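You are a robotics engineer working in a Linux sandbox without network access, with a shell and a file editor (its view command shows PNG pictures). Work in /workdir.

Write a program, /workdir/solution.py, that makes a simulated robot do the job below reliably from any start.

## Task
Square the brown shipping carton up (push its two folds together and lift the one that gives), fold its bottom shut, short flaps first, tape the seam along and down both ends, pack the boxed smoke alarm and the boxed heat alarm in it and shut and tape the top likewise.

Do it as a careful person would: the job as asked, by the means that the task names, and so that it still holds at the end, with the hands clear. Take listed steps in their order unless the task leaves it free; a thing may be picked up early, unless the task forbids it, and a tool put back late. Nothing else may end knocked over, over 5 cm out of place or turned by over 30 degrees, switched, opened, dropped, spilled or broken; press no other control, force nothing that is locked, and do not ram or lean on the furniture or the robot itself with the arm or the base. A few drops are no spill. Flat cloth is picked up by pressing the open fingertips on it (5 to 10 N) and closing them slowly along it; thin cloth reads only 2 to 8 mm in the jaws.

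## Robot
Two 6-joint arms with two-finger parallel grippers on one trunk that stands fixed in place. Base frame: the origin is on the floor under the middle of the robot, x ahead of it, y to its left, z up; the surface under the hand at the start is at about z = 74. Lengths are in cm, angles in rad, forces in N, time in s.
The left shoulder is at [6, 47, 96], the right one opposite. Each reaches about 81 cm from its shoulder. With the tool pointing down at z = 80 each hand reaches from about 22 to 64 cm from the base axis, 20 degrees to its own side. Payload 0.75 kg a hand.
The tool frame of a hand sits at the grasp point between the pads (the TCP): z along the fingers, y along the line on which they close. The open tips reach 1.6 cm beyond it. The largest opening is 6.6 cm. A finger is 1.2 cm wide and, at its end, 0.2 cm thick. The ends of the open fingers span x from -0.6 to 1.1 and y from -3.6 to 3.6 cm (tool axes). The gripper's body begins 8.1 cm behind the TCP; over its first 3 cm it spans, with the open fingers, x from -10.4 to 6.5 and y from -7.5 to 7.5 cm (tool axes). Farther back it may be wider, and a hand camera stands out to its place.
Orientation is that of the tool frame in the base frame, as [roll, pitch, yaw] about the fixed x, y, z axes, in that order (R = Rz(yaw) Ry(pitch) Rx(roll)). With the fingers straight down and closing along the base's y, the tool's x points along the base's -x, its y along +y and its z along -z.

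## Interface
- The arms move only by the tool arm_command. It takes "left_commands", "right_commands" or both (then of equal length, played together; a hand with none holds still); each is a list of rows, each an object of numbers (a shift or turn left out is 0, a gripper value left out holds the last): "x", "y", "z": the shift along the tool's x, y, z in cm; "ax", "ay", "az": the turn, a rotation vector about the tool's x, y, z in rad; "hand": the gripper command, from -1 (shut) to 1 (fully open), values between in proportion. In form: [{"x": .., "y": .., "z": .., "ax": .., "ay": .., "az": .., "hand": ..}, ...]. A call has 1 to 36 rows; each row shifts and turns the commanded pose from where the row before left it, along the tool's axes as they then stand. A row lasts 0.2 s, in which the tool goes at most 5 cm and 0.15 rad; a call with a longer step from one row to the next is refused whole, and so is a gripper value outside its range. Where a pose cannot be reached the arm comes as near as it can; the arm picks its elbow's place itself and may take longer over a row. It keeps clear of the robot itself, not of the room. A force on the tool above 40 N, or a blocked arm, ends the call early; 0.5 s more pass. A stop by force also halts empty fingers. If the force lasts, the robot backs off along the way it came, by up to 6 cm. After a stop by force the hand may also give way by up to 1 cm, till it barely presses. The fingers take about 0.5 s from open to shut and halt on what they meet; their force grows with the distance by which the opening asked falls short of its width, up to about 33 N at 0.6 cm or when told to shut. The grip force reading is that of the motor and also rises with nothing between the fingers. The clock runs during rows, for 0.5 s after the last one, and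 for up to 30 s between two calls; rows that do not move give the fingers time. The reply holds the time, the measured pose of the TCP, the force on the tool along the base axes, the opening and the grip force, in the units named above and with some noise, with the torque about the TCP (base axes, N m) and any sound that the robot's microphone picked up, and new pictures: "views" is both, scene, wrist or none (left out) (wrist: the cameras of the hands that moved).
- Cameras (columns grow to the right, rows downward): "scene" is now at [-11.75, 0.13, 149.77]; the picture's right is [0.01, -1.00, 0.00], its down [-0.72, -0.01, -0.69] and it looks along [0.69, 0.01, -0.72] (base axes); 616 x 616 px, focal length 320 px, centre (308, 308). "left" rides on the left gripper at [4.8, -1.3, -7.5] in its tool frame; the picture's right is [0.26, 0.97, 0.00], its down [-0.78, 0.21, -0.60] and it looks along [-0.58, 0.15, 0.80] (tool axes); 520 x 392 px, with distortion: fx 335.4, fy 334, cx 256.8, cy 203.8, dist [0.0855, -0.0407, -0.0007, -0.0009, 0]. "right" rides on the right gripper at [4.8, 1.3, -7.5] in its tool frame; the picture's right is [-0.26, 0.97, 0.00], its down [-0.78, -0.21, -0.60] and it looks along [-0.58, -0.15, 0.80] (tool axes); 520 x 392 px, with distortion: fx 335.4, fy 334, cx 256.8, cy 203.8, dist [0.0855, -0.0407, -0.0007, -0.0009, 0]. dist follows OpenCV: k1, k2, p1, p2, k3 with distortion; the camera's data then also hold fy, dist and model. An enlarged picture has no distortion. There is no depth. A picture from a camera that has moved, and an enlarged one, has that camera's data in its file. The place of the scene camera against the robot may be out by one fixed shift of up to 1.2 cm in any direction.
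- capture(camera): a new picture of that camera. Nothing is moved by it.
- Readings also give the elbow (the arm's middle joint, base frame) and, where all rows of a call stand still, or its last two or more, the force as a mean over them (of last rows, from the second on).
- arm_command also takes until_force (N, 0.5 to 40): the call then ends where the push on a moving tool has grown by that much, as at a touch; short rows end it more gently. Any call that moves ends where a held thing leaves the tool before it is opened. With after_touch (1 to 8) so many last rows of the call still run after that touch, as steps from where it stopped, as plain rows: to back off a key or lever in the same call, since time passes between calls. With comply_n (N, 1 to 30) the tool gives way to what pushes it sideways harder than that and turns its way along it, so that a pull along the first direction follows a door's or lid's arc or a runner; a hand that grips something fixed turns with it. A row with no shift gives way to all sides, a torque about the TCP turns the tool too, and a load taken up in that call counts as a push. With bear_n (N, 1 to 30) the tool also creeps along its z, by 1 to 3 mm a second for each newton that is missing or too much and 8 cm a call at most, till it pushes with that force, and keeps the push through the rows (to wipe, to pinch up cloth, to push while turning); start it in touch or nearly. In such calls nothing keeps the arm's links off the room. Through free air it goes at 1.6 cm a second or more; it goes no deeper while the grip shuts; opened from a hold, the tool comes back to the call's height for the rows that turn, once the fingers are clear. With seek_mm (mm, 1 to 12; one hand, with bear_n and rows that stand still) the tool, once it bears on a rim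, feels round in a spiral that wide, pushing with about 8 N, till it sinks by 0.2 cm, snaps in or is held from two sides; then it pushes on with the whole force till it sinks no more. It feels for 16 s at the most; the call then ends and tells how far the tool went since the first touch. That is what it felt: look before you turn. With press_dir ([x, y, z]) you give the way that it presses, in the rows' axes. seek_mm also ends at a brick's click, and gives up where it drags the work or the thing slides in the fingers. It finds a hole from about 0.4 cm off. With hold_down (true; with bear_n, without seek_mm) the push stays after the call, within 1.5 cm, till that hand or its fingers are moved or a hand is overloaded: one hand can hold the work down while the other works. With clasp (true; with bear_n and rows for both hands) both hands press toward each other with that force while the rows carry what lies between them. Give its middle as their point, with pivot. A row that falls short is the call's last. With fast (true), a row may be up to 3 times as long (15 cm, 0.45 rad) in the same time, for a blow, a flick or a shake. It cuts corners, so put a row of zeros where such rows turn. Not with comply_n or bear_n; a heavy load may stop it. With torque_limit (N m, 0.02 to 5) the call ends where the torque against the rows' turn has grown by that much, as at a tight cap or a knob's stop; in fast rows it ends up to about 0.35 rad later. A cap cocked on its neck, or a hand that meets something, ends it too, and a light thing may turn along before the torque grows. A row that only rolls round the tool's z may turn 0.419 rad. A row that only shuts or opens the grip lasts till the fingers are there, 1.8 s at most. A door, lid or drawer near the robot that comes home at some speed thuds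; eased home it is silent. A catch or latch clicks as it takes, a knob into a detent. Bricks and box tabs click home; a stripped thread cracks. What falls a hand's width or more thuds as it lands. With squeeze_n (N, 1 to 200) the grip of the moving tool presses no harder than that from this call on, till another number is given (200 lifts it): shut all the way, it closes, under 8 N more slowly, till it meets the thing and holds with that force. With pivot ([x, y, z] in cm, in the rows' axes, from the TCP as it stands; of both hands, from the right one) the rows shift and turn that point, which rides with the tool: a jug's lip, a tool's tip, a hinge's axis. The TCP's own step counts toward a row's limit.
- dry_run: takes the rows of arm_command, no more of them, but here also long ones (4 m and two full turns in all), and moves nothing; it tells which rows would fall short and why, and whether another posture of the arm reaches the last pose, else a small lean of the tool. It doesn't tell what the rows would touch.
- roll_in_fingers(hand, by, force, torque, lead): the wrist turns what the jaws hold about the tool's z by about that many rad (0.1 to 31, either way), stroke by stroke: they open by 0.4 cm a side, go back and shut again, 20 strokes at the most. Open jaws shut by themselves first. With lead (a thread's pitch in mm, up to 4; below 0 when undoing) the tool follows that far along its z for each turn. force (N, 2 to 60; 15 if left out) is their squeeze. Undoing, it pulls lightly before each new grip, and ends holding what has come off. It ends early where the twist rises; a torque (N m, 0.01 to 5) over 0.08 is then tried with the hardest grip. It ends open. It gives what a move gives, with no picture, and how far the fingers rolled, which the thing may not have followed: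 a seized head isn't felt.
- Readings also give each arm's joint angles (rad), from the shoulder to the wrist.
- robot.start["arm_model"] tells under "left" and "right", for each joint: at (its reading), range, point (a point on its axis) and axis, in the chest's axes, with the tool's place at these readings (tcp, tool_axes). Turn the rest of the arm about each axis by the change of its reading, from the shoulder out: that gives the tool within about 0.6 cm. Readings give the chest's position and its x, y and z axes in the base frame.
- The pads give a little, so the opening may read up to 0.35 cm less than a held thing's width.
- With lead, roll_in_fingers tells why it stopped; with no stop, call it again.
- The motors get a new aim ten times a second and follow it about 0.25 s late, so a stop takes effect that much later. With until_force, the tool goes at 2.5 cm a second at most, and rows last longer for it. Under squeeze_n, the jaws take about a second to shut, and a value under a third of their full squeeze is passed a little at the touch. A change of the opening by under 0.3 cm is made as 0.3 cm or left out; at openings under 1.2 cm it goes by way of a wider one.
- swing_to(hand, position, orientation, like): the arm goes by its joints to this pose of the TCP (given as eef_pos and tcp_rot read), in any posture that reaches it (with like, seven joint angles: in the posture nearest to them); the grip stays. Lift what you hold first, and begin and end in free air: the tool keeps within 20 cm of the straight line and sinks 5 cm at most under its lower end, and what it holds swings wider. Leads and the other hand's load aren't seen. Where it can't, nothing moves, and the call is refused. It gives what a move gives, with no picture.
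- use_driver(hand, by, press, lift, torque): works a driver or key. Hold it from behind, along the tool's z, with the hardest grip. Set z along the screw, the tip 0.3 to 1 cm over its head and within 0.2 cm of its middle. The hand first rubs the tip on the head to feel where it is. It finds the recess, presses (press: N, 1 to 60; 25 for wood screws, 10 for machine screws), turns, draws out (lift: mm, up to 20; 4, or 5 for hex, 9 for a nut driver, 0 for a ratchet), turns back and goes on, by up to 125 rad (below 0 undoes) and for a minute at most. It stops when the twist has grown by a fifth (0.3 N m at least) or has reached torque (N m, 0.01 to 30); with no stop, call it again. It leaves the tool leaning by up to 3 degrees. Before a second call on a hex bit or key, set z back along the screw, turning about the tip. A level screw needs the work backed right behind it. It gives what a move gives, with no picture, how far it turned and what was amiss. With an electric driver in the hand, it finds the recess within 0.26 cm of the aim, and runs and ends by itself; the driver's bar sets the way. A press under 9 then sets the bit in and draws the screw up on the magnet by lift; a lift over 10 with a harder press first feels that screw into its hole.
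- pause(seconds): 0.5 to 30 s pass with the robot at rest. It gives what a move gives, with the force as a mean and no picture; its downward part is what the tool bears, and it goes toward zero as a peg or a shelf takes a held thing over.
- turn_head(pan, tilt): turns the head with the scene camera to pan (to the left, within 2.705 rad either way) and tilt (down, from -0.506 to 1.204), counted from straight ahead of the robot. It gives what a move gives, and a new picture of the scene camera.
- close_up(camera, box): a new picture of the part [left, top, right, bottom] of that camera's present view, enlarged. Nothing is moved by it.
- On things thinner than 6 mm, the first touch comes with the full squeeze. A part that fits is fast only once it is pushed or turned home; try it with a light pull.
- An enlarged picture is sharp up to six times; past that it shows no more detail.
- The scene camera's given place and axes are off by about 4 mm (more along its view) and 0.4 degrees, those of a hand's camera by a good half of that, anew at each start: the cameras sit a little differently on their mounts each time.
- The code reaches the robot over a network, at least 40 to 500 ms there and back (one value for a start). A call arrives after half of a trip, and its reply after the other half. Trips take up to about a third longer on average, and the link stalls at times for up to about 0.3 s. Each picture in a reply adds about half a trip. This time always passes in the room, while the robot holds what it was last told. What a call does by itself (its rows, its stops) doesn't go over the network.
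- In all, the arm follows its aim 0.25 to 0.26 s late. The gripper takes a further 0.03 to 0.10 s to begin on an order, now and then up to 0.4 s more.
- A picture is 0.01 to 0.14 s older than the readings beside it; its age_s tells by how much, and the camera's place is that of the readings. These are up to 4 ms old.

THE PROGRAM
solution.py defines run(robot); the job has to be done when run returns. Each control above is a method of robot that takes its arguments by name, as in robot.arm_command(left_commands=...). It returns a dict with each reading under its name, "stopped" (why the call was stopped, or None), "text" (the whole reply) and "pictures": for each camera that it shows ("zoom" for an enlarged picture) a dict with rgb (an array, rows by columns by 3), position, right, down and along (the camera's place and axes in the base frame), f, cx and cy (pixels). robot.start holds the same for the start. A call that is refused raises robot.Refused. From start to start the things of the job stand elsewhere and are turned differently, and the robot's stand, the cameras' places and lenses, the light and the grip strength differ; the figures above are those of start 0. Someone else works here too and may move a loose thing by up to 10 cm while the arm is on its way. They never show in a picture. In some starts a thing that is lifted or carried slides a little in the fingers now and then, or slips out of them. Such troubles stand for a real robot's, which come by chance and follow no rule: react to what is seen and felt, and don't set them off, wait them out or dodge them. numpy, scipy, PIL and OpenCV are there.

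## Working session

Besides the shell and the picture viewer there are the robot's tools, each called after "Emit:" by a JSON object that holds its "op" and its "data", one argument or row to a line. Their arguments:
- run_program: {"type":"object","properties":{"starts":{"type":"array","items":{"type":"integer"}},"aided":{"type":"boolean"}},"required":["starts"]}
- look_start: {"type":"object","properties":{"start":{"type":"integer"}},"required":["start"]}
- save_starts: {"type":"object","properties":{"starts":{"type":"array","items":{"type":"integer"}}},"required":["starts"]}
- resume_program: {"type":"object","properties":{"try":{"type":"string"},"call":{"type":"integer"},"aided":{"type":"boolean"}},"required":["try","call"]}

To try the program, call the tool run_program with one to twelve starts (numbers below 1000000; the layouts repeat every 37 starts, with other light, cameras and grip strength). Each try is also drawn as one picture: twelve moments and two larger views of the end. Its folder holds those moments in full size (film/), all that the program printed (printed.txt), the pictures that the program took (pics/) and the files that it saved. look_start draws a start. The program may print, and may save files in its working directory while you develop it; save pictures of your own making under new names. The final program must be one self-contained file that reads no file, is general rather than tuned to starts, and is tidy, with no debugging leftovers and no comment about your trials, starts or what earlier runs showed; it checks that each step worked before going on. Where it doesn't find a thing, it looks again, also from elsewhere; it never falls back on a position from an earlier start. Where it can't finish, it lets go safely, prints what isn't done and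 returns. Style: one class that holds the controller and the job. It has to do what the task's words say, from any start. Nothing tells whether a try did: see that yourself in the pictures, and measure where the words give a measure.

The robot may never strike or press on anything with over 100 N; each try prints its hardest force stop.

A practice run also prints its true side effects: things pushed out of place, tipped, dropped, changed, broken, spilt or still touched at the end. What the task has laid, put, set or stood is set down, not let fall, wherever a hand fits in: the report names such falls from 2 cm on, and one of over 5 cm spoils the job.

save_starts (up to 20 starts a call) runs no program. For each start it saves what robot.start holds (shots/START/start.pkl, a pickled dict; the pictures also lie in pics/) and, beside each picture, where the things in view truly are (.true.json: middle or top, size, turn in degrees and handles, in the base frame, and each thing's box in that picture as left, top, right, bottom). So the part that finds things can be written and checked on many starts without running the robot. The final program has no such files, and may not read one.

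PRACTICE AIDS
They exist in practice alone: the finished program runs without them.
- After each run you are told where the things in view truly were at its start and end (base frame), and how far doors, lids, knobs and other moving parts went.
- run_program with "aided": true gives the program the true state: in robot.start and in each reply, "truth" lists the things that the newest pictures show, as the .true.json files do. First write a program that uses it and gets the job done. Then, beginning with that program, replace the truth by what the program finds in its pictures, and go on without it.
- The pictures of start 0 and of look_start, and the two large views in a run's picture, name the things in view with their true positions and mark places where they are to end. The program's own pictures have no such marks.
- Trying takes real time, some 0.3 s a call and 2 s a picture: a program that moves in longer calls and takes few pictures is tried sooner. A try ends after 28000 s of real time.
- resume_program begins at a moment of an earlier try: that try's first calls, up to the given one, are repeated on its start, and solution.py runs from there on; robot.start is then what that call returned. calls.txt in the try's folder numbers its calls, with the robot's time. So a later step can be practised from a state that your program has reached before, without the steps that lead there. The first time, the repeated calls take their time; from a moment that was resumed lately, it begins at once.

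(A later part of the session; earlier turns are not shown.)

```bash
cd /workdir && cat src/c_motion.py
```

```text
class CartonPacker:
    """The controller of both arms, and the job."""

    def __init__(self, robot):
        self.robot = robot
        self.reply = robot.start
        self.aim, self.commanded, self.loaded, self.heading, self.trim = {}, {}, {}, {}, {}
        self.jaw = {hand: None for hand in SIDE}
        self.adrift = set()  # the hands whose command is known only roughly, since a stop
        self.correction = np.zeros(6)  # of the scene camera: a shift and a turn
        self.offset = {hand: np.zeros(6) for hand in SIDE}  # of the joints, from what they read
        self.table_tint = np.zeros(3)
        self.overview = None
        self.gripping, self.put_back = None, None  # the hand that has a box or the gun, and how to be rid of it
        self.seen = {}  # the shape and place of each thing when it was last found
        self.carton = None
        self.unpacked = list(BOXES)
        self.astray = set()  # the things that were reached for and not set down
        self.bands = dict.fromkeys(BOXES, BAND)  # none shows at the top of a box that stands on a side
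        self.gun_home, self.gun_grasp = None, GUN_GRASP
        self.rises = cycle((0.78, 0.68, 0.86, 0.6))  # heights at which to try the right fold
        self.heard = []
        self.gaps = {"bottom": 0.4, "top": -0.1}  # how far off the seam the long flaps gape
        self.endings = cycle(((TAIL, 8), (TAIL - 0.7, 8), (TAIL - 0.7, 5.5)))  # how low and hard to roll on the far wall
        self.ending = next(self.endings)
        self.taped = set()  # the ends that have had a whole strip
        for hand in SIDE:
            self.restart_from(hand, self.reading(hand))

    # ------------------------------------------------------------------------ motion

    def reading(self, hand):
        rot = Rotation.from_euler("xyz", self.reply[hand + "_tcp_rot"]).as_matrix()
        return Aim(np.array(self.reply[hand + "_eef_pos"], float), rot)

    def measured(self, hand):
        return offset_pose(hand, self.reading(hand), self.offset[hand])

    def tool_point(self, hand, tip):
        pose = self.measured(hand)
        return pose.pos + pose.rot @ tip

    def miss(self, hand):
        """How far the hand reads off its aim."""
        return self.measured(hand).pos - self.aim[hand].pos

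    def opening(self, hand):
        return self.reply[hand + "_gripper_width"]

    def restart_from(self, hand, pose):
        self.commanded[hand], self.aim[hand] = pose, offset_pose(hand, pose, self.offset[hand])
        self.loaded[hand] = inverse(hand, pose.pos, pose.rot) + self.offset[hand]
        self.heading[hand], self.trim[hand] = np.zeros(6), np.zeros(6)

    def command_for(self, hand, aim):
        """The pose to command so that the soft, sticky joints come to rest at the aim."""
        q = inverse(hand, aim.pos, aim.rot)
        pos, rot, jacobian = forward(hand, q)
        if np.linalg.norm(pos - aim.pos) > 1.5:
            raise Trouble(f"the {hand} hand cannot reach {aim.pos.round()}")
        lever = jacobian.T @ np.r_[UP, np.cross(-0.1 * rot[:, 2], UP)]
        loaded = q + (jacobian.T @ aim.wrench + SAG * lever) / STIFFNESS
        self.heading[hand] = np.clip(self.heading[hand] + (loaded - self.loaded[hand]) / 0.002, -1, 1)
        self.loaded[hand] = loaded
        friction = FRICTION + SHOULDER_FRICTION * abs(lever[1]) * np.eye(6)[1]
        q = loaded + friction * self.heading[hand] + self.trim[hand] - self.offset[hand]
        low = JOINT_LOW + vec(0, 0, 0.22, 0, -0.1, 0)
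        return Aim(*forward(hand, np.clip(q, low + 0.01, JOINT_HIGH - 0.01))[:2], aim.jaw)

    def play(self, steps):
        """Runs one row per aim; `steps` has a list of equal length for each moving hand."""
        hands = list(steps)
        poses, sources = [[self.commanded[hand] for hand in hands]], []
        for index, aims in enumerate(zip(*steps.values())):
            before, after = poses[-1], [self.command_for(hand, aim) for hand, aim in zip(hands, aims)]
            parts = max(a.steps_to(b, 4.9, 0.145) for a, b in zip(before, after))
            poses += [[a.toward(b, (i + 1) / parts) for a, b in zip(before, after)] for i in range(parts)]
            sources += [index] * parts
        for first in range(0, len(sources), 36):
            chunk = poses[first:first + 37]
            self.reply = self.robot.arm_command(**{
                hand + "_commands": [self.row(hand, a[i], b[i]) for a, b in zip(chunk, chunk[1:])]
                for i, hand in enumerate(hands)})
            self.heard += re.findall("rip|snap", "".join(re.findall("heard:.*", self.reply["text"])))
            if self.reply["stopped"] or "out of reach" in self.reply["text"]:
                row = re.search(r"row (\d+)", self.reply["stopped"] or "")
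                done = sources[min(first + int(row.group(1)), len(sources) - 1)] if row else 0
                rest = {hand: aims[done:] for hand, aims in steps.items()}
                return self.after_stop(rest)
            self.commanded.update(zip(hands, chunk[-1]))
        self.aim.update({hand: aims[-1] for hand, aims in steps.items()})

    def after_stop(self, rest):
        """Goes on if the jaws merely lost touch with something that they were pushing."""
        reason, aims = self.reply["stopped"], dict(self.aim)
        for hand in SIDE if reason else rest:
            self.restart_from(hand, self.reading(hand))
            self.adrift.add(hand)
            self.jaw[hand] = None
        if not reason or "left the tool" not in reason:
            raise Trouble(reason or "a pose was out of reach")
        if self.gripping and f"({self.gripping} hand)" in reason:
            self.gripping = None
            raise Trouble("a thing slipped out of the fingers")
        count = len(next(iter(rest.values())))
        self.play({hand: rest.get(hand, [aims[hand]] * count) for hand in SIDE})

    def row(self, hand, before, after):
        values = np.r_[(after.pos - before.pos) @ before.rot, rotvec(before.rot.T @ after.rot)]
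        row = dict(zip(("x", "y", "z", "ax", "ay", "az"), values.tolist()))
        if after.jaw is not None and after.jaw != self.jaw[hand]:
            self.jaw[hand] = after.jaw
            row["hand"] = 2 * after.jaw / OPEN - 1
        return row

    def move(self, speed=3.0, **ways):
        """Takes hands in straight lines, side by side, through an aim or a list of aims each."""
        ways = {hand: [self.aim[hand]] + (way if isinstance(way, list) else [way]) for hand, way in ways.items()}
        steps = {hand: [] for hand in ways}
        for leg in range(1, min(map(len, ways.values()))):
            count = max(way[leg - 1].steps_to(way[leg], speed, 0.04 + 0.03 * speed) for way in ways.values())
            for hand, way in ways.items():
                steps[hand] += [way[leg - 1].toward(way[leg], (i + 1) / count) for i in range(count)]
        self.play(steps)

    def move_both(self, pairs, speed=3.0):
        self.move(speed, **{hand: [pair[hand] for pair in pairs] for hand in pairs[0]})

    def travel(self, **goals):
        """Takes hands by their joints to far poses, never lower than the line from start to goal."""
        ends = {hand: [inverse(hand, aim.pos, aim.rot) for aim in (self.aim[hand], goal)]
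                for hand, goal in goals.items()}
        count = 2 + int(max((np.abs(b - a) * vec(15, 13, 11, 8, 8, 7.5)).max() for a, b in ends.values()))
        outline, shares, steps = hand_outline(OPEN), np.linspace(0, 1, count + 1), {}
        for hand, (start, end) in ends.items():
            poses = [forward(hand, start + share * (end - start))[:2] for share in shares]
            lows = np.array([pos[2] + (outline @ rot[2]).min() for pos, rot in poses])
            lifts = np.maximum(lows[0] + shares * (lows[-1] - lows[0]) - lows, 0)
            steps[hand] = [self.aim[hand].toward(goals[hand], share)._replace(pos=pos + lift * UP, rot=rot)
                           for share, (pos, rot), lift in zip(shares, poses, lifts)][1:]
        self.play(steps)

    def settle(self, *hands, limit=1.7):
        """Trims the commands until hands in free air read what they are aimed at."""
        self.check_arrival(*hands, limit=limit)
        for _ in range(3):
            off = [hand for hand in hands if np.linalg.norm(self.miss(hand)) > 0.15]
            if not off:
                return
            for hand in off:
                aim, pose = self.aim[hand], self.measured(hand)
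                error = inverse(hand, aim.pos, aim.rot) - inverse(hand, pose.pos, pose.rot)
                self.trim[hand] = np.clip(self.trim[hand] + 0.8 * error, -0.04, 0.04)
                self.heading[hand] = np.where(np.abs(error) > 0.0015, np.sign(error), self.heading[hand])
            self.play({hand: [self.aim[hand]] for hand in off})

    def check_arrival(self, *hands, limit=1.7):
        for hand in hands:
            self.note("q arrival", np.linalg.norm(self.miss(hand)), self.miss(hand))
            if np.linalg.norm(self.miss(hand)) > limit:
                raise Trouble(f"the {hand} hand ran into something")

    def felt(self, hand):
        """The force on the hand beyond the one it is aimed to exert, judged by how its joints are bent."""
        aim, pose = self.aim[hand], self.measured(hand)
        q = inverse(hand, pose.pos, pose.rot)
        bent = q - inverse(hand, aim.pos, aim.rot)
        return np.linalg.lstsq(forward(hand, q)[2][:3].T / STIFFNESS[:, None], bent, rcond=None)[0]

    def touch_down(self, *hands):
        """Lowers hands until both their motors and their lag tell of a touch, and aims them at where they rest."""
        def rests(hand):
            force = self.reply[hand + "_force"][2]
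            lags = self.felt(hand)[2] > 5 or self.miss(hand)[2] > 0.45
            return force > friction.setdefault(hand, force) + 2.5 and lags

        free, friction = hands, {}
        for _ in range(18):
            self.move(0.11, **{hand: self.aim[hand].shifted(-0.2 * UP) for hand in free})
            self.note("q down", *[np.r_[self.tool_point(hand, TIP)[2], self.miss(hand)[2], self.felt(hand)[2], self.reply[hand + "_force"][2]] for hand in hands])
            free = [hand for hand in free if not rests(hand)]
            if not free:
                self.aim.update({hand: self.aim[hand].shifted(self.miss(hand)[2] * UP) for hand in hands})
                return
        raise Trouble("a hand found nothing to rest on")

    def grip(self, hand, width, put_back):
        self.play({hand: [self.aim[hand]._replace(jaw=0)] * 3})
        if abs(self.opening(hand) - width) > 0.6:
            raise Trouble(f"the {hand} hand missed what it was to take")
        self.gripping, self.put_back = hand, put_back

    def release(self, hand, jaw=OPEN):
        self.gripping = None
        self.play({hand: [self.aim[hand]._replace(jaw=jaw)] * 3})

    def lift(self, height, *hands):
        """Takes the push off and then raises hands straight up from where they are."""
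        relaxed = {hand: self.aim[hand].slack()._replace(pos=self.measured(hand).pos) for hand in hands}
        self.move(2.0, **{hand: [aim, aim.shifted(height * UP)] for hand, aim in relaxed.items()})

    @staticmethod
    def hovering(hand, place, spot, rot, height):
        """The margin of the joints with the fingertips on a spot of a thing, and that high over it."""
        aim = Aim.touching(place.at(*spot), place.rot @ rot, LOWER_CORNER)
        return joint_margin(hand, [aim, aim.shifted(height * UP)])

    def drag(self, name, start, goal, contacts, hover):
        """Slides a thing under open fingertips; `contacts` has each hand's point and axes in the thing's frame."""
        def pressing(place, heights, press=0.0):
            aims = {}
            for (hand, (spot, rot)), height in zip(contacts.items(), np.broadcast_to(heights, len(contacts))):
                pull = 0.4 * unit(goal.at(*spot) - start.at(*spot) + 0.01)
                aims[hand] = Aim.touching(place.at(*spot) + height * UP, place.rot @ rot, LOWER_CORNER, OPEN,
                                          press * (pull - UP))
            return aims

        self.travel(**{hand: drawn_in(hand, aim) for hand, aim in pressing(start, 14).items()})
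        self.move(**pressing(start, hover))
        self.settle(*contacts)
        self.confirm(name)
        self.move(0.5, **pressing(start, 0.6))
        self.touch_down(*contacts)
        levels = [min(self.aim[hand].pos[2] - aim.pos[2], 0.1) for hand, aim in pressing(start, 0).items()]
        self.move_both([pressing(start.toward(goal, share), levels, 9) for share in np.linspace(0, 1, 5)], 1.2)
        self.lift(16, *contacts)
        self.go_home(*contacts)

    def clasp(self, name, clasping, way, squeeze):
        """Carries a thing between both hands; `clasping` gives their aims for a stage of the way, a gap and a push."""
        def raised(stage, gap, height):
            return {hand: aim.shifted(height * UP) for hand, aim in clasping(stage, gap).items()}

        first, last = way[0], way[-1]
        self.travel(**raised(first, 5, 16))
        self.move(**raised(first, 4.5, 10))
        self.confirm(name)
        self.move(2.0, **clasping(first, 3))
        self.settle(*SIDE)
        self.confirm(name)
        self.move_both([clasping(first)] + [clasping(stage, 0, squeeze) for stage in way], 1.2)
        self.note("clasped")
        self.move_both([clasping(last), clasping(last, 3)], 1.0)
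        self.move(**raised(last, 6, 16))
        self.go_home(*SIDE)

    def swing(self, hand, pose):
        """Takes a hand in free air to a pose by the robot's own means, after which its command is known exactly."""
        joints = np.insert(inverse(hand, pose.pos, pose.rot) * JOINT_SIGN[hand], 2, 0)
        try:
            self.reply = self.robot.swing_to(hand=hand, position=pose.pos.tolist(), like=joints.tolist(),
                                             orientation=Rotation.from_matrix(pose.rot).as_euler("xyz").tolist())
        except self.robot.Refused as refusal:
            raise Trouble(f"the {hand} arm found no way") from refusal
        self.restart_from(hand, pose)
        self.adrift.discard(hand)

    def regain_commands(self):
        """Both hands have to be in free air."""
        for hand in sorted(self.adrift):
            with suppress(Trouble):
                self.swing(hand, self.commanded[hand])

    def go_home(self, *hands):
        for hand in hands:
            self.trim[hand] = np.zeros(6)
        self.travel(**{hand: HOME[hand] for hand in hands})

    def rise(self, hand, pose, level):
        """Takes a hand up from a pose to that level, or as far as its arm reaches."""
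        way = [drawn_in(hand, pose.shifted(height * UP)) for height in np.arange(0, max(level - pose.pos[2], 5), 2)]
        with suppress(Trouble):
            self.move(2.5, **{hand: way[:1] + list(takewhile(lambda aim: joint_margin(hand, [aim]) > -0.05, way))})

    def retreat(self, hand):
        """Lets go of whatever a hand touches and takes it out of the way."""
        self.trim[hand] = np.zeros(6)
        eased = self.measured(hand).shifted(0.3 * UP)
        opened = eased._replace(jaw=min(self.opening(hand) + 2.5, OPEN))
        backed = opened.shifted(-3 * opened.rot[:, 2])
        for aims in ([eased, eased, opened, opened], [backed]):
            with suppress(Trouble):
                self.move(2.0, **{hand: aims})
        self.rise(hand, backed, 110)
        try:
            self.go_home(hand)
        except Trouble:
            self.swing(hand, HOME[hand])

    def clear_hands(self):
        """Puts back what is held and takes both hands out of the way."""
        holder = self.gripping
        if holder and self.opening(holder) > 1:
            self.rise(holder, self.measured(holder), 118)
            self.retreat(OTHER[holder])
            self.regain_commands()
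            with suppress(Trouble):
                self.put_back()
        self.gripping = None
        for hand in SIDE:
            if np.linalg.norm(self.measured(hand).pos - HOME[hand].pos) > 3:
                self.retreat(hand)

    def persist(self, action, *args, tries=4):
        """Does something that begins by looking, and begins it again if it goes wrong."""
        for tries_left in reversed(range(tries)):
            self.regain_commands()
            try:
                return action(*args)
            except Trouble as trouble:
                self.note("retry", action.__name__, trouble, loud=True)
                if not tries_left:
                    raise
                self.clear_hands()
```

```bash
cd /workdir && sed -n 1,330p src/e_job.py
```

```text
    # ------------------------------------------------------------------------ the boxes

    @staticmethod
    def on_box(place, grasp, height=0.0, jaw=0.0, weight=BOX_WEIGHT):
        """The aim for a grasp, which is given in the box's frame, with the box that high over the place."""
        return Aim(place.at(*grasp.pos) + height * UP, place.rot @ grasp.rot, jaw, np.r_[weight * UP, 0, 0, 0])

    def other_boxes(self, name):
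        return [self.seen[other][1] for other in self.unpacked if other != name]

    def plan_parking(self, box, others, slot):
        """The hand, the grasp and the place in the slot with which a box is moved most easily."""
        best = None
        for hand, yaw, lean, tilt in product(SIDE, (0, 180), range(-50, 51, 10), (0, -8, 8)):
            grasp = Aim(vec(0, 0, BOX[2] - 1.8), rz(yaw) @ rx(tilt) @ ry(lean) @ DOWN)
            aim = self.on_box(box, grasp)
            taking = joint_margin(hand, [aim, aim.shifted(9 * UP)])
            if taking < 0.1:
                continue
            points = outline_at(aim)
            room = min([clearance(points, other, BOX) for other in others] + [points[:, 2].min() - TABLE])
            beyond = points[points[:, 2] < TABLE + 28, 0].max() - max(box.origin[0] + 4, 54)
            for place in (Place(slot, 90), Place(slot, -90)):
                margin = min(taking, joint_margin(hand, [self.on_box(place, grasp, h) for h in (0, 7)]))
                cost = (abs(lean) + 4 * abs(tilt) + 4 * max(beyond, 0) + 40 * max(1.5 - room, 0)
                        + 100 * max(0.4 - margin, 0))
                if margin > 0.1 and (best is None or cost < best[0]):
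                    best = cost, hand, grasp, place
        if best is None:
            raise Trouble("a box is out of reach")
        return best[1:]

    def take_box(self, name, box, hand, grasp):
        """Takes a box, aiming by the hand's own camera at the last; gives the place that it had."""
        self.astray.add(name)
        self.travel(**{hand: self.on_box(box, grasp, 9, OPEN, 0)})
        place = box
        for _ in range(2):
            self.move(**{hand: self.on_box(place, grasp, 6, OPEN, 0)})
            self.settle(hand)
            place, share = self.look_from(hand).fit(self.seen[name][0], place)
            self.note("q wrist", box.local(place.origin), place.yaw - box.yaw, share)
            if share < 0.4 or place.distance(box) > 4.5 or abs(place.yaw - box.yaw) > 15:
                raise Trouble(f"the {name} has been moved")
            if place.distance(box) < 2:
                break
        self.move(1.0, **{hand: self.on_box(place, grasp, 4.5, OPEN, 0)})
        self.settle(hand)
        self.move(1.0, **{hand: self.on_box(place, grasp, 0, OPEN, 0)})
        self.check_arrival(hand)
        self.grip(hand, BOX[1] - 0.2, lambda: self.carry_box(hand, grasp, place, 14))
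        return place

    def carry_box(self, hand, grasp, place, height):
        self.travel(**{hand: drawn_in(hand, self.on_box(place, grasp, height))})
        self.set_down(hand, grasp, place)

    def set_down(self, hand, grasp, place):
        self.move(1.0, **{hand: self.on_box(place, grasp, 1.0)})
        self.settle(hand)
        self.move(0.5, **{hand: self.on_box(place, grasp, -0.3, weight=0)})
        self.release(hand)
        self.move(2.0, **{hand: self.on_box(place, grasp, 7, OPEN, 0)})

    @staticmethod
    def at_side(hand, box, posture, spot, gap=0.0, push=0.0):
        """The back of a shut finger on a side of a fallen box; the spot is y and z in the box's frame."""
        end = SIDE[hand] * np.sign(sin(box.yaw))
        rot = rz(wrap(box.yaw - 90, 180)) @ leaning(hand, 36, *posture)
        return Aim.touching(box.at(end * (BOX[0] / 2 + gap), *spot), rot, TIP, 0,
                            push * (0.1 * UP - end * box.rot[:, 0]))

    def plan_tipping(self, box, others):
        """How much room the hands have to raise the box's end that is toward y, and their best postures."""
        def room(hand, posture):
            aims = [self.at_side(hand, box, posture, spot, gap) for spot in (*TIPPING, (0, 24)) for gap in (0, 5)]
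            points = np.vstack([outline_at(aim, 0) for aim in aims])
            gaps = [clearance(points, other, BOX) for other in others] + [clearance(points, *DECK_BLOCK) - 0.5]
            return min(joint_margin(hand, aims), min(gaps) / 4)

        postures = {hand: max(product((-115, 115), range(-20, 21, 10)), key=partial(room, hand)) for hand in SIDE}
        return min(room(hand, posture) for hand, posture in postures.items()), postures

    def tip_up(self, name, box):
        """Lifts a fallen box by one end, at best its top, so that it swings upright; slides it if it lies awkwardly."""
        for quarter in (0, 90, -90, 180):
            frame = Place(box.origin, box.yaw + quarter)
            room, postures = self.plan_tipping(frame, self.other_boxes(name))
            self.note("q tipping", quarter, room, postures, loud=True)
            if room > 0.12 and abs(sin(frame.yaw)) > 0.6:
                self.bands[name] = 0 if quarter else BAND
                return self.clasp(name, lambda *args: {hand: self.at_side(hand, frame, postures[hand], *args)
                                                       for hand in SIDE}, TIPPING, 12)
        _, y, z = box.origin
        spot = vec(4, np.copysign(12, y), z) if z > DECK - 1 else vec(38, min(y, 10), z)
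        goal = Place(spot, 90 * round(box.yaw / 90))
        hand = "left" if y > 0 else "right"
        top, halfway = (0, 0, BOX[1]), box.toward(goal, 0.5)
        rots = [halfway.rot.T @ leaning(hand, lean, 0, forward) for lean, forward in ((25, -10), (30, -25), (35, -40))]
        rot = max(rots, key=lambda rot: min(self.hovering(hand, box, top, rot, 8), 0.15))
        self.drag(name, box, goal, {hand: (top, rot)}, 2.5)

    def park(self, name):
        """Stands a box that has been found in the slot on the deck that is farther from the other box."""
        box, others = self.seen[name][1], self.other_boxes(name)
        slot = max(SLOTS, key=lambda slot: sum(np.linalg.norm(slot - other.origin) for other in others))
        hand, grasp, place = self.plan_parking(box, others, slot)
        box = self.take_box(name, box, hand, grasp)
        self.move(2.0, **{hand: drawn_in(hand, self.on_box(box, grasp, DECK + 3 - box.origin[2]))})
        self.carry_box(hand, grasp, place, 3)
        self.go_home(hand)
        self.astray.remove(name)

    def park_boxes(self):
        """Sees to it that the boxes that are not yet packed stand in the slots, out of the way of the carton."""
        def is_parked(box):
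            return abs(sin(box.yaw)) > 0.95 and min(np.linalg.norm(box.origin - slot) for slot in SLOTS) < 3

        def turn_of(name):
            x, _, z = boxes[name].origin
            return z < DECK - 1, name in fallen, x

        for _ in range(9):
            fallen = {name: box for name in self.unpacked if (box := self.find_fallen(name))}
            boxes = {name: fallen.get(name) or self.find_box(name) for name in self.unpacked}
            waiting = [name for name, box in boxes.items() if name in fallen or not is_parked(box)]
            if not waiting:
                return
            name = min(waiting, key=turn_of)
            if name in fallen:
                self.tip_up(name, boxes[name])
            else:
                self.park(name)
        raise Trouble("the boxes could not be set aside")

    def is_packed(self, name):
        """Whether the colour of a box's top shows inside the open carton."""
        self.centre("top")
        tops = self.carton.level(TABLE + 2 * BOARD + BOX[2])
        view = self.look(tops.origin, 18)
        spots = tops.origin + cuboid(range(-8, 9), range(-11, 12), [0]) @ tops.rot.T
        self.note("packed", name, np.sum(view.sample(view.evidence[BOXES[name]], spots) > 0.5))
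        return np.sum(view.sample(view.evidence[BOXES[name]], spots) > 0.5) > 8

    def measure_box(self, name, grasp):
        """How a box sits in the right hand, which took it with that grasp."""
        view = self.look(self.aim["right"].pos - 3 * UP, 13)
        held, share = view.fit_grasp(self.seen[name][0], self.measured("right"), grasp)
        self.note("box held", held.pos - grasp.pos, np.degrees(rotvec(held.rot @ grasp.rot.T)), share)
        if share < 0.2 or held.steps_to(grasp, 1.8, 0.15) > 1:
            raise Trouble(f"the {name} has slid in the fingers")
        return held

    def pack_box(self, name, along, grasp):
        """Stands a box in the carton, that far along the seam from its middle."""
        if self.is_packed(name):
            return
        self.park_boxes()
        box = self.seen[name][1]
        box = Place(box.origin, wrap(box.yaw - 90, 180) + 90)
        entry, place = (Place(self.carton.at(0, y, 0), self.carton.yaw + 90).level(TABLE + 2 * BOARD)
                        for y in (min(0.7 * along, 0), along))
        box = self.take_box(name, box, "right", grasp)
        self.move(2.0, right=self.on_box(box, grasp, 14))
        self.travel(right=self.on_box(entry, grasp, 22.7))
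        grasp = self.measure_box(name, grasp)
        self.confirm("carton")
        self.move(1.5, right=[self.on_box(entry, grasp, 14), self.on_box(place, grasp, 12)])
        self.settle("right")
        self.note("over", self.tool_point("right", np.zeros(3)))
        self.set_down("right", grasp, place)
        self.move(right=self.on_box(entry, grasp, 18, OPEN, 0))
        self.go_home("right")
        if not self.is_packed(name):
            raise Trouble(f"the {name} is not in the carton")

    def pack(self):
        self.persist(self.spread_long_flaps)
        self.persist(self.park_boxes)
        for along, offset, lean in ((5.7, 0, 20), (-5.7, 1.7, 0)):
            name = max(self.unpacked, key=lambda name: self.seen[name][1].origin[0])
            grasp = Aim(vec(offset, 0, BOX[2] - 1.5), rz(-90) @ leaning("right", lean))
            self.persist(self.pack_box, name, along, grasp, tries=8)
            self.unpacked.remove(name)
            self.astray.discard(name)

    # ------------------------------------------------------------------------ squaring up

    def drag_flat(self, flat, angle, goal):
        """Slides the flat carton with both hands, which turns it too, or else with the one that reaches it."""
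        def reaches(hand, spot, rot):
            return self.hovering(hand, flat, spot, rot, 14) > 0.1

        contacts = {hand: ((-2, 11 * side - 1, 1.3), leaning(hand, 30)) for hand, side in SIDE.items()}
        if not all(reaches(hand, *contacts[hand]) for hand in SIDE):
            contacts = {hand: ((-2, -1, 1.3), rot) for hand, (spot, rot) in contacts.items()
                        if reaches(hand, spot, rot)}
        if not contacts:
            raise Trouble("the flat carton is out of reach")
        self.drag("carton", flat, goal, contacts, 2.5 + WIDTH * sin(angle))

    def lay_out(self):
        """Brings the carton, unless it is well open, to where both hands get at its folds."""
        goal = Place(vec(38, max(-12, self.gun_home.origin[1] + 37.5), TABLE), 0)
        for _ in range(7):
            tube, angle = self.find_tube()
            if angle > 35 or tube.distance(goal) < 2 + angle / 4 and abs(tube.yaw) < 5 + angle / 4:
                return tube, angle
            self.drag_flat(tube, angle, goal)
        raise Trouble("the flat carton could not be laid out")

    @staticmethod
    def at_fold(hand, fold, across, height, force=(0, 0, 0), lean=27):
        """Shut fingertips that far from the left fold and over the table."""
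        return Aim.touching(fold.at(0, -across, height), fold.rot @ leaning(hand, lean), UPPER_CORNER, 0,
                            fold.rot @ vec(*force))

    def flank(self, tube):
        """Stands the fingertips on the table beside both folds; gives the place of the left ones."""
        def both(height):
            return {"left": self.at_fold("left", fold, -0.8, height),
                    "right": self.at_fold("right", fold, FLAT + 2, height)}

        fold = Place(tube.at(0, FLAT / 2, 0), tube.yaw)
        self.travel(**both(16))
        self.move(2.0, **both(1.3))
        self.settle(*SIDE)
        self.confirm("carton")
        self.touch_down(*SIDE)
        return Place(fold.at(0, fold.local(self.tool_point("left", UPPER_CORNER))[1], 0), fold.yaw)

    def break_open(self, fold, rise):
        """Pushes the folds together and lifts the right one; the tip meets it `rise` over the table."""
        def both(press, right):
            return {"left": self.at_fold("left", fold, 0, stop, press), "right": self.at_fold("right", fold, *right)}

        def tip(hand):
            return fold.local(self.tool_point(hand, UPPER_CORNER))[2]

        def swung(angle, radius, push=0):
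            return both((0, -push / 2, -5), (LENGTH + radius * cos(angle), level + BOARD + radius * sin(angle),
                                             (0, push, 0), min(45, 20 + 0.7 * angle)))

        stop, level = tip("left"), tip("right") - 1.2 * sin(27)
        height = level + rise
        for _ in range(4):
            self.move(0.6, right=[self.at_fold("right", fold, FLAT + gap, height) for gap in (3.2, 1.4)])
            error = tip("right") - level - rise
            self.note("q approach", error)
            if abs(error) < 0.08:
                break
            height -= 0.8 * error
        self.move(0.6, right=self.at_fold("right", fold, FLAT, height, (0, 2, 0)))
        self.move(**both((0, -10, -6), (FLAT - 0.5, height, (0, 18, 0))))
        self.note("q pushed", stop, level, tip("left"), tip("right"))
        self.move(0.4, right=self.at_fold("right", fold, FLAT - 0.6, level + 3.2, (0, 18, 0)))
        self.move_both([swung(20, 17, 8), swung(35, 16.5), swung(50, 16.3), swung(60, 16.3)], 1.0)
        self.note("swung", fold.local(self.tool_point("right", UPPER_CORNER)))
        if self.find_tube()[1] < 2 * AJAR:
            raise Trouble("the carton did not open")
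        self.move(1.5, right=[self.at_fold("right", fold, LENGTH + r * cos(a), r * sin(a), lean=45)
                              for a, r in ((48, 17.5), (35, 17.5), (22, 17.8), (14, 19), (18, 22))])

    @staticmethod
    def astride(fold, angle, jaw=2.6, push=0.0, press=0.0):
        """The right jaws astride the corner that was the right fold, with the walls at that angle."""
        lean = min(45, 90 - angle / 2)
        outward = vec(sin(angle), -cos(angle))
        closing = vec(-cos(lean), sin(lean))
        corner = vec(LENGTH, BOARD) + WIDTH * vec(cos(angle), sin(angle))
        face = corner + BOARD * outward
        if lean < 90 - angle:
            normal, offset = closing, closing @ face + jaw / 2
        else:
            normal, offset = outward, outward @ (face + closing * jaw / 2)
        across, height = np.linalg.solve([vec(0, 1), normal], [corner[1] + BOARD - closing[1] * jaw / 2, offset])
        return Aim.touching(fold.at(0, -across, height), fold.rot @ rx(lean) @ DOWN, TIP, jaw,
                            fold.rot @ vec(0, push, -press))

    def bend_square(self, fold, angle):
        """Swings the walls well past upright, so that they spring back to it.

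        Up to upright the left hand keeps the carton from sliding, then the right one by pressing on it.
        """
        def swung(angles):
            return [self.astride(fold, a, push=np.interp(a, [angle, angle + 15, 50, 90], [0, 7, 7, 4])) for a in angles]

        beside = self.astride(fold, angle).shifted(fold.rot @ vec(0, -1.3, 0))
        self.travel(right=beside.shifted(-9 * beside.rot[:, 2]))
        self.move(1.0, right=[beside, self.astride(fold, angle)])
        self.note("bend in", self.miss("right"))
        self.move(1.5, right=swung(np.linspace(angle, 60, 8)[1:]))
        self.note("bend 60", self.miss("right"), fold.local(self.tool_point("left", UPPER_CORNER)))
        self.move(left=self.at_fold("left", fold, 0, 0.9, (0, 0, -5), 49))
        self.move(1.0, right=swung(range(65, 86, 5)))
        self.note("bend 85", self.miss("right"), fold.local(self.tool_point("left", UPPER_CORNER)))
        fold = Place(fold.at(0, fold.local(self.tool_point("left", UPPER_CORNER))[1], 0), fold.yaw)
        widening = [self.astride(fold, 92, jaw, push=4) for jaw in (3.4, 4.2, 5)]
        self.move(0.7, right=[self.astride(fold, 90, push=4)] + widening)
        self.note("bend open", self.miss("right"), fold.local(self.tool_point("left", UPPER_CORNER)))
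        self.move(right=self.astride(fold, 92, 5, push=4, press=14))
        self.note("bend pressed", self.miss("right"), fold.local(self.tool_point("left", UPPER_CORNER)))
        if self.miss("right")[2] > 1.3:
            raise Trouble("a fingertip is caught in the fold")
        self.move(left=[self.at_fold("left", fold, *point, lean=49) for point in ((-0.3, 1), (-4, 3), (-9, 25))])
        self.go_home("left")
        self.note("bend alone", self.miss("right"))
        self.move(1.5, right=[self.astride(fold, a, 5, press=np.interp(a, [95, 120], [14, 4]))
                              for a in range(97, 138, 5)])
        self.note("bent", self.miss("right"))
        self.reply = self.robot.pause(seconds=3)
        self.move(1.5, right=[self.astride(fold, a, 5, press=2) for a in range(132, 86, -5)])
        self.lift(8, "right")
        self.go_home("right")

    def square_up(self):
        tube, angle = self.lay_out()
        if angle < 75:
            fold = self.flank(tube)
            if angle < 2 * AJAR:
                self.break_open(fold, next(self.rises))
                angle = AJAR
            self.lift(12, "right")
            tube, _ = self.find_tube((tube, angle))
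            self.bend_square(Place(tube.at(0, FLAT / 2, 0), tube.yaw), angle)
            tube, angle = self.find_tube((tube, 88))
        if abs(angle - 90) > 15:
            raise Trouble("the carton did not stay square")
```

```bash
cd /workdir; cat src/b_things.py; cat q3.py; cat x18.py
```

```text
# ---------------------------------------------------------------------------- the things

TABLE, DECK, DECK_EDGE = 74.0, 83.3, 18.3  # the deck is the plate that carries the arms
DECK_BLOCK = Place(vec(DECK_EDGE - 25, 0, TABLE), 0), vec(50, 140, DECK - TABLE)
ARM_BLOCK = Place(SHOULDER["right"], 0).level(DECK), vec(15, 15, 20)  # the foot of the right arm
WRIST_ROOM = 21.2, -64.5  # a low right wrist is clear of the robot's body beyond this x, or beyond this y
BOARD = 0.35
LENGTH, WIDTH, HEIGHT, FLAP = 24.0, 17.0, 12.6, 8.6  # of the carton, inside
END, FLANK = LENGTH / 2 + BOARD, WIDTH / 2 + BOARD  # outer faces, from its middle
FLAT = LENGTH + WIDTH
TUBE = HEIGHT + 2 * FLAP - 0.2
AJAR = 11  # the angle to which the short walls spring back once the flat carton has been broken open
HINGES = {"bottom": TABLE + 20.85, "top": TABLE + 12.43}  # of the short flaps, with that end up
CLASPS = {"bottom": (TABLE + TUBE / 2, 0, OPEN), "top": (TABLE + 9.3, -90, 4.4)}  # z, pitch and opening of the hands
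WORK, TAPING = Place(vec(37.5, -5, TABLE), 0), Place(vec(37.5, -14.5, TABLE), 49)  # where both arms get at it
BOX, BAND = vec(10.4, 5.2, 10.4), 2.2  # the narrow faces are coloured, and a band at the top of the broad ones
SLOTS = vec(-6, -3, DECK), vec(7, -3, DECK)  # where the boxes wait
TIPPING = (3.4, 2.6), (2.5, 6.5), (1.5, 9.7), (1.5, 8.5), (-1, 8.3)  # the way of the fingers that stand a fallen box up
BOX_WEIGHT, GUN_WEIGHT = 1.7, 4.0
BOXES = {"smoke alarm": "red", "heat alarm": "blue"}

# The gun's frame: x from the handle to the roller, z along the roller; it travels toward -y.
GUN_MIDDLE, GUN_ROLLER = vec(0, 0, 2.9), vec(14.3, -5.15, 2.95)
ROLLER, TAIL = 1.05, -4.7  # its radius, and its height at the ends of a strip
HANDLE = 2.2  # as the jaws read it
HANDLE_DIP = 0.7  # by which its end lies lower when the gun is upside down
GUN_TIP, GUN_SPAN = 15.3, 28.3  # its x, and its distance from where the end of the handle is gripped
GUN_GIVE = 0.2  # cm by which the roller yields to each newton, unseen by the joints
GUN_DRIFT = 0.018  # cm by which it strays sideways for each centimetre along the seam
GUN_GRASP = Aim(vec(-4.2, -1.69, 2.7), ry(-45) @ DOWN @ rz(180))
GUN_LANE = Place(vec(42, -43, TABLE), 22)  # free table beside the carton, where the gun can do no harm if it falls
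GUN_SAG = 8  # by which it turns in the pads, until its handle lies against the palm

TIP = vec(0, 0, 1.6)
UPPER_CORNER, LOWER_CORNER = vec(-0.6, 0, 1.6), vec(0.6, 0, 1.6)  # of a leaning hand's tips


def clearance(points, place, size):
    """Distance of points from a cuboid that stands on `place`."""
    outside = np.abs(place.local(points) - size[2] / 2 * UP) - size / 2
    return (np.linalg.norm(np.maximum(outside, 0), axis=1) + np.minimum(outside.max(axis=1), 0)).min()
import numpy as np
from solution import *
np.set_printoptions(precision=2, suppress=True, linewidth=170)
for x,y,yaw in ((63,7.5,171),(66,12,100),(58,0,30),(62,20,45),(50,10,0),(66,5,0),(60,-3,10)):
    box=Place(vec(x,y,74),yaw); goal=Place(vec(38,min(y,10),74),90*round(yaw/90)); h='left' if y>0 else 'right'; half=box.toward(goal,.5)
    out=[]
    for lean,f in ((25,-10),(30,-25),(35,-40),(40,-30),(20,-45)):
        rot=half.rot.T@leaning(h,lean,0,f)
        a=Aim.touching(box.at(0,0,5.2),box.rot@rot,LOWER_CORNER); P=outline_at(a)
        tips=a.pos+np.array([(0.6,s*3.4,1.6) for s in (-1,1)])@a.rot.T
        out.append('%.2f/%.2f low %.1f tips %s'%(CartonPacker.hovering(h,box,(0,0,5.2),rot,8),CartonPacker.hovering(h,goal,(0,0,5.2),rot,16),P[:,2].min()-74,tips[:,2]-79.2))
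    print(x,y,yaw,*out,sep=' | ')
def true_roller(job):
    job.look(job.carton.origin, 32)
    t = job.robot.T.get('red tape gun')
    if not t or 'handles' not in t: return 'no gun'
    K = true_carton(job.robot.T, job.carton); K = Place(vec(*K.origin[:2], job.carton.origin[2]), K.yaw)
    c, h = K.local(np.array(t['centre'])), K.local(np.array(t['handles'][0]))
    d = (h - c)[1:]; tilt = np.degrees(np.arctan2(d[0], d[1])) - np.degrees(np.arctan2(1.69, 9.38))
    r = c + rx(-tilt) @ vec(0, 5.15, -14.3)
    return 'TRUE %.2f %.2f tilt %.0f X %.2f c %.2f K %s L %s' % (r[1], r[2], tilt, c[0] + (c[0] - h[0]) * 1.52, c[0], fmt(K), K.local(job.tool_point('left', LOWER_CORNER)))


def logged_roll(job, *legs, **kw):
    try: return CartonPacker.roll(job, *legs, **kw)
    finally:
        l = legs[-1]
        if l[2] in (65, 35, 50) or l[1] in (TAIL, -1.5) or l[3:] in (((1, -8),), ((-5, 0),)): log('   ', true_roller(job))
Dev.roll = logged_roll


def custom(job):
    for name, step in job.steps()[:5]: step()
    for i in range(4):
        log('== pass', i)
        job.taped.clear()
        try: job.tape('bottom')
        except Trouble as t:
            job.note('retry', t, loud=True); job.clear_hands()
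        job.tail = TAIL - 0.7
```

```bash
cd /workdir && sed -n 330,869p src/e_job.py | sed -n 1,300p
```

```text
    # ------------------------------------------------------------------------ turning the carton

    def tumble(self, start, first, end):
        """Clasps the end walls at `start` and stands the carton at the work place with that end up.

        On the way the hands, and with them the carton, pitch about the seam's line from the angle `first`.
        """
        def clasping(stage, gap=0.0, push=0.0):
            place, pitch = stage
            return {hand: Aim.touching(place.at(0, side * (END + gap), 0),
                                       place.rot @ ry(pitch) @ leaning(hand, 75, 180), UPPER_CORNER, jaw,
                                       place.rot @ vec(0, -side * push, 0.04 * push))
                    for hand, side in SIDE.items()}

        height, last, jaw = CLASPS[end]
        aloft = WORK.level(TABLE + 19.5 if first != last else height + 3)
        way = [(start, first), (start.raised(3), first)]
        way += [(aloft, pitch) for pitch in np.linspace(first, last, 1 + abs(last - first) // 5)]
        self.clasp("carton", clasping, way + [(WORK.level(height + rise), last) for rise in (1, -0.3)], 12)
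        self.carton = WORK

    def stand_up(self):
        """Stands the lying tube on end, its bottom flaps up."""
        tube, angle = self.find_tube()
        self.tumble(Place(tube.at(0, WIDTH / 2 * (1 - cos(angle)), FLANK), tube.yaw), -90, "bottom")

    def turn_over(self):
        self.slide(WORK, "bottom")
        self.tumble(self.carton.raised(-8.7), 90, "top")

    def centre(self, end):
        """Sees to it that the open carton stands at the work place."""
        height, pitch, _ = CLASPS[end]
        for _ in range(3):
            self.find_carton(end, is_open=True)
            if self.carton.distance(WORK) < 3 and abs(self.carton.yaw) < 9:
                return
            self.tumble(self.carton.level(height), pitch, end)
        raise Trouble("the carton could not be put in place")

    @staticmethod
    def at_corners(place, gap=0.0, push=0.0):
        """Each hand's open fingertips either side of one of two opposite corners."""
        twist, aims = 24, {}
        for hand, side in SIDE.items():
            middle = side * vec(FLANK + gap - OPEN / 2 * cos(twist), END + gap - OPEN / 2 * sin(twist), 0)
            aims[hand] = Aim.touching(place.at(*middle) - 2.2 * UP, place.rot @ rz(-twist) @ leaning(hand, 26),
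                                      UPPER_CORNER, OPEN, -push * place.rot @ unit(middle * vec(0.5, 1, 0)))
        return aims

    def slide(self, goal, end):
        """Slides and turns the carton on the table."""
        goal = goal.level(HINGES[end])
        for leeway in (1, 1, 1.3, 1.6, 2, 2):
            self.find_carton(end)
            start = self.carton
            if start.distance(goal) < 1.5 * leeway and abs(start.yaw - goal.yaw) < 4.5 * leeway:
                return
            self.travel(**self.at_corners(start.raised(4), 2))
            self.move(2.0, **self.at_corners(start, 1.5))
            self.confirm("carton")
            shares = np.linspace(0, 1, 2 + int(abs(goal.yaw - start.yaw) / 5))
            self.move(1.0, **self.at_corners(start))
            self.move_both([self.at_corners(start.toward(goal, share), 0, 3) for share in shares], 1.2)
            self.note("slide moved", *[goal.local(self.tool_point(hand, UPPER_CORNER)) for hand in SIDE])
            self.move_both([self.at_corners(goal), self.at_corners(goal, 1.5)], 1.0)
            self.carton = goal
            self.move(**self.at_corners(self.carton.raised(4), 2))
            self.go_home(*SIDE)
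        raise Trouble("the carton could not be turned on the table")

    # ------------------------------------------------------------------------ folding

    @staticmethod
    def on_flap(hinge, angle, radius, off=0.0):
        """Distance from the carton's middle and height of a point on a flap's outer face."""
        off += BOARD / 2
        return hinge - radius * sin(angle) + off * cos(angle), radius * cos(angle) + off * sin(angle)

    def fold_short_flaps(self, limit):
        """Creases both and leaves the open right jaws on them, a finger on each; gives their way out."""
        carton, lane, hinge = self.carton, 4.5, LENGTH / 2 + BOARD / 2

        def right(angle, radius, tip, lean, push=0.0, off=0.0):
            along, height = self.on_flap(hinge, angle, radius, off)
            return Aim.touching(carton.at(lane, -along, height), carton.rot @ rx(lean) @ DOWN, tip, OPEN,
                                carton.rot @ vec(0, push * cos(angle), -push * sin(angle)))

        def by_tip(angle, push=0.0, off=0.0):
            return right(angle, 6.5, vec(0, -3.4, 1.6), np.interp(angle, [0, 100], [42, 20]), push, off + 0.1)

        def by_rim(angle, push=0.0):
            return right(angle, FLAP, vec(0, -4.55, -1.0), np.interp(angle, [50, 95], [40, 22]), push)

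        def pair(angle, off=0.0):
            push = 0 if off else np.interp(angle, [0, 15], [0, 3])
            left = self.on_flap(hinge, angle, np.interp(angle, [0, 90], [6.3, 4.8]), off + 0.7 * cos(angle) ** 2)
            return {"left": Aim.touching(carton.at(lane, *left), carton.rot @ leaning("left", 45), vec(0.4, 0, 1.6), 0,
                                         carton.rot @ vec(0, -push * cos(angle), -push * sin(angle))),
                    "right": by_tip(angle, push, off)}

        self.travel(**{hand: aim.shifted(8 * UP) for hand, aim in pair(0, 4).items()})
        self.move(**pair(0, 4))
        self.settle(*SIDE)
        self.confirm("carton")
        self.move_both([pair(angle) for angle in np.linspace(0, 95, 16)], 1.5)
        self.note("short")
        self.move(1.5, right=[by_tip(80), by_tip(65), by_tip(50), by_tip(50, off=3), by_rim(50).shifted(2 * UP)])
        self.settle("right")
        self.note("released")
        self.move(1.0, right=[by_rim(angle, np.interp(angle, [50, 90, 97], [0, 2.5, 5]))
                              for angle in np.linspace(50, limit, 7)])
        self.move(left=[Aim.touching(carton.at(*point), carton.rot @ leaning("left", 45), TIP)
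                        for point in ((lane, 11, 4), (lane, 16, 12))])
        self.note("wedge", carton.local(self.tool_point("right", vec(0, 3.4, 1.6))))
        return [by_rim(limit).shifted(carton.rot @ vec(0, *shift)) for shift in ((0, 1.5), (0, 4), (-5, 13))]

    def on_long_flap(self, hand, angle, radius, along, off):
        """A point on the near flap for the left hand, or on the far one for the right, toward the hand's end."""
        across, height = self.on_flap(FLANK - BOARD / 2, angle, radius, off)
        return self.carton.at(-SIDE[hand] * across, SIDE[hand] * along, BOARD + height)

    def pinching(self, hand, grasp, angle, jaw=0.0, back=0.0):
        """A grasp of a long flap is given by how far along the seam it is, and by the hand's lean and roll."""
        along, lean, roll = grasp
        rot = self.carton.rot @ leaning(hand, lean, roll, SIDE[hand] * angle)
        return Aim(self.on_long_flap(hand, angle, 7.3, along, -BOARD / 2) - back * rot[:, 2], rot, jaw)

    def crease(self, grasp, angles, *hands):
        """Takes long flaps between the pads at the first angle and bends them through the others."""
        def at(*args):
            return {hand: self.pinching(hand, grasp, *args) for hand in hands}

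        self.travel(**{hand: aim.shifted(5 * UP) for hand, aim in at(angles[0], 6, 7).items()})
        self.move(**at(angles[0], 6, 5))
        self.settle(*hands)
        if len(hands) == 2:
            self.confirm("carton")
        self.move(1.5, **at(angles[0], 6))
        self.play({hand: [aim] * 3 for hand, aim in at(angles[0]).items()})
        self.note("pinched", [self.opening(hand) for hand in hands])
        if not all(0.12 < self.opening(hand) < 0.6 for hand in hands):
            raise Trouble("a long flap was missed")
        self.move_both([at(angle) for angle in angles], 1.2)

    def spread_long_flaps(self):
        """Bends them outward, so that they stand in the way of neither a box nor the short flaps."""
        grasp = 7, 30, 0
        self.centre("top")
        self.crease(grasp, (0, -7, -15, -22, -15, -9), *SIDE)
        self.play({hand: [self.pinching(hand, grasp, -9, 3)] * 3 for hand in SIDE})
        self.move(2.0, **{hand: self.pinching(hand, grasp, -9, 3, 6) for hand in SIDE})
        self.go_home(*SIDE)
        self.note("spread")

    def fold_long_flap(self, hand, withdrawal=None):
        """Folds the hand's flap and leaves the hand on it.

        A flap that is merely pushed takes the light carton along. So it is bent between the pads,
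        and then pressed down by the outer finger while the inner one stands before its rim.
        """
        carton, side = self.carton, SIDE[hand]
        grasp = 10.3, 64, 90 - 90 * side

        def pressing(angle, forward_lean, jaw, push):
            rot = carton.rot @ leaning(hand, *grasp[1:], side * forward_lean)
            return Aim.touching(self.on_long_flap(hand, angle, 6.1, 9.1, 0), rot,
                                TIP + side * vec(0.6, -jaw / 2, 0), jaw, -push * UP)

        self.crease(grasp, range(-5, 61, 5), hand)
        self.note("long creased")
        self.move(1.0, **{hand: [pressing(61, 56, 1.3, 2), pressing(63, 40, 2.4, 3), pressing(66, 20, 3.8, 4),
                                 pressing(74, 0, 4.4, 4)]})
        self.note("long", carton.local(self.tool_point(hand, TIP)))
        if withdrawal:
            self.move(1.5, right=withdrawal)
        self.move(0.7, **{hand: [pressing(82, -6, 4.4, 6), pressing(90, -10, 4.4, 8)]})
        self.move(0.4, **{hand: [pressing(90, -10, jaw, 8) for jaw in (3.4, 2.4, 1.3)]})
        self.note("long shut", carton.local(self.tool_point(hand, TIP)))
        if self.miss(hand)[2] > 1.2:
            raise Trouble("a long flap did not go down")

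    def fold_shut(self, end):
        """Leaves the long flaps ajar, as they spring back, with the short ones under them."""
        self.centre(end)
        self.fold_long_flap("left", self.fold_short_flaps(102 if end == "bottom" else 97))
        self.fold_long_flap("right")
        self.lift(12, *SIDE)
        self.go_home(*SIDE)
        bend = self.find_carton(end)
        self.note("folded", bend)
        if bend < 30:
            raise Trouble("the flaps did not stay folded")

    # ------------------------------------------------------------------------ taping

    @staticmethod
    def gun_aim(place, height=0.0, jaw=0.0, weight=GUN_WEIGHT):
        """The right hand on the handle of the gun, which is that high over the place."""
        return Aim.touching(place.at(*GUN_MIDDLE) + height * UP, place.rot @ GUN_GRASP.rot,
                            (GUN_MIDDLE - GUN_GRASP.pos) @ GUN_GRASP.rot, jaw, weight * UP)

    def within_reach(self, gun):
        """The gun turned about its handle by as little as keeps the arm off its limits and off the robot's body."""
        handle = gun.at(*GUN_GRASP.pos)
        for twist in (0, 6, 12, 18, -6, -12, -18):
            place = Place(handle + rz(twist) @ (gun.origin - handle), gun.yaw + twist)
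            aims = [self.gun_aim(place, height) for height in (0, 7, 30)]
            x, y, _ = aims[0].pos - HAND * aims[0].rot[:, 2]
            if joint_margin("right", aims) > 0.12 and (x > WRIST_ROOM[0] or y < WRIST_ROOM[1]):
                return place
        return None

    @staticmethod
    def on_butt(place, side, yaw, angle, pitch, height=0.0, jaw=0.0):
        """The right hand on the end of the handle, which is raised about the gun's tip by that angle."""
        spot = place.at(GUN_TIP - GUN_SPAN * cos(angle), side * GUN_GRASP.pos[1],
                        GUN_MIDDLE[2] * cos(angle) + GUN_SPAN * sin(angle) + height)
        return Aim(spot, place.rot @ ry(pitch) @ rz(yaw) @ DOWN, jaw, np.r_[GUN_WEIGHT * sin(angle) * UP, 0, 0, 0])

    def relay_gun(self, gun, side):
        """Lifts the gun so that it hangs, turns it, and lays it down in its place; side is -1 if it is upside down."""
        def taking(yaw, pitch, twist):
            return partial(self.on_butt, gun.raised(0 if side > 0 else -HANDLE_DIP), side, yaw + twist, pitch=pitch)

        def laying(yaw, twist, angle, height=0.0, jaw=0.0):
            home = Place(self.gun_home.origin, self.gun_home.yaw + twist)
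            return self.on_butt(home, 1, yaw + 90 - 90 * side, angle, np.interp(angle, [0, 90], [15, -30]), height, jaw)

        def lay_down():
            """The pads keep the gun from hanging straight, so the hand first swings its tip well forward."""
            self.travel(right=laying(yaw, home_twist, 15, 31))
            self.travel(right=laying(yaw, home_twist, 90, 7))
            self.move(1.0, right=laying(yaw, home_twist, 90, 1.5))
            self.touch_down("right")
            self.move(1.5, right=[laying(yaw, home_twist, angle) for angle in range(84, 0, -5)])
            self.touch_down("right")
            self.release("right", 5.5)
            self.move(2.0, right=laying(yaw, home_twist, 0, 20, 5.5))
            self.go_home("right")

        def ease(option):
            yaw, pitch, twist, home_twist = option
            up = [taking(yaw, pitch, twist)(0, height=height) for height in (0, 18, 36)]
            down = [laying(yaw, home_twist, *stage) for stage in ((15, 31), (90,), (60,), (30,), (0,))]
            room = min(clearance(outline_at(up[0]), *block) for block in (DECK_BLOCK, ARM_BLOCK))
            margin = min(joint_margin("right", up), joint_margin("right", down), room / 10, 0.3)
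            return margin - (abs(pitch) / 3 + abs(twist) + abs(home_twist)) / 200

        yaw, pitch, twist, home_twist = max(product((0, 180), (0, -20, 12, 20), (0, -12, 12), (0, -15, 15)), key=ease)
        self.note("relay", yaw, pitch, twist, home_twist, ease((yaw, pitch, twist, home_twist)), loud=True)
        at = taking(yaw, pitch, twist)
        self.astray.add("tape gun")
        self.travel(right=at(0, height=20, jaw=5.5))
        self.move(right=at(0, height=7, jaw=5.5))
        self.settle("right")
        self.confirm("tape gun")
        self.move(1.0, right=at(0, jaw=5.5))
        self.settle("right")
        self.grip("right", HANDLE, lay_down)
        self.move(1.5, right=at(0, height=34))
        self.note("hanging")
        lay_down()

    def topple_gun(self, gun):
        """Pushes over a gun that stands on its roll, toward the free part of the table."""
        def way(lean, yaw):
            return [Aim.touching(gun.at(3.5, side * y, z), gun.rot @ rx(side * lean) @ rz(yaw) @ DOWN, TIP, 0)
                    for y, z in ((-7, 22), (-6, 8), (-2.5, 8), (5, 9.5), (5, 22))]

        side = np.sign(gun.local(GUN_LANE.toward(self.gun_home, 0.5).origin)[1])
        ways = [way(*option) for option in product((25, 12, 0), (0, 180))]
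        hover, *push = max(ways, key=lambda way: min(joint_margin("right", way), 0.15))
        self.travel(right=hover)
        self.move(1.2, right=push)
        self.go_home("right")

    def ready_gun(self):
        """Sees to it that the gun lies the right way up and can be taken; gives its place."""
        for _ in range(4):
            fallen = self.find_fallen("tape gun")
            gun = fallen or self.find_gun()
            if not fallen and self.within_reach(gun):
                return gun
            if self.seen["tape gun"][0] in STANDING_GUNS:
                self.topple_gun(gun)
            else:
                self.relay_gun(gun, -1 if fallen else 1)
        raise Trouble("the tape gun lies so that it cannot be taken")

    def take_gun(self, gun):
        place = self.within_reach(gun)
        self.astray.add("tape gun")
        hover, grasp = (self.gun_aim(place, height, 5.5, 0) for height in (7, 0))
        self.travel(right=hover.shifted(14 * UP))
        self.move(right=hover)
        self.settle("right")
        self.confirm("tape gun")
        self.move(1.0, right=grasp)
```

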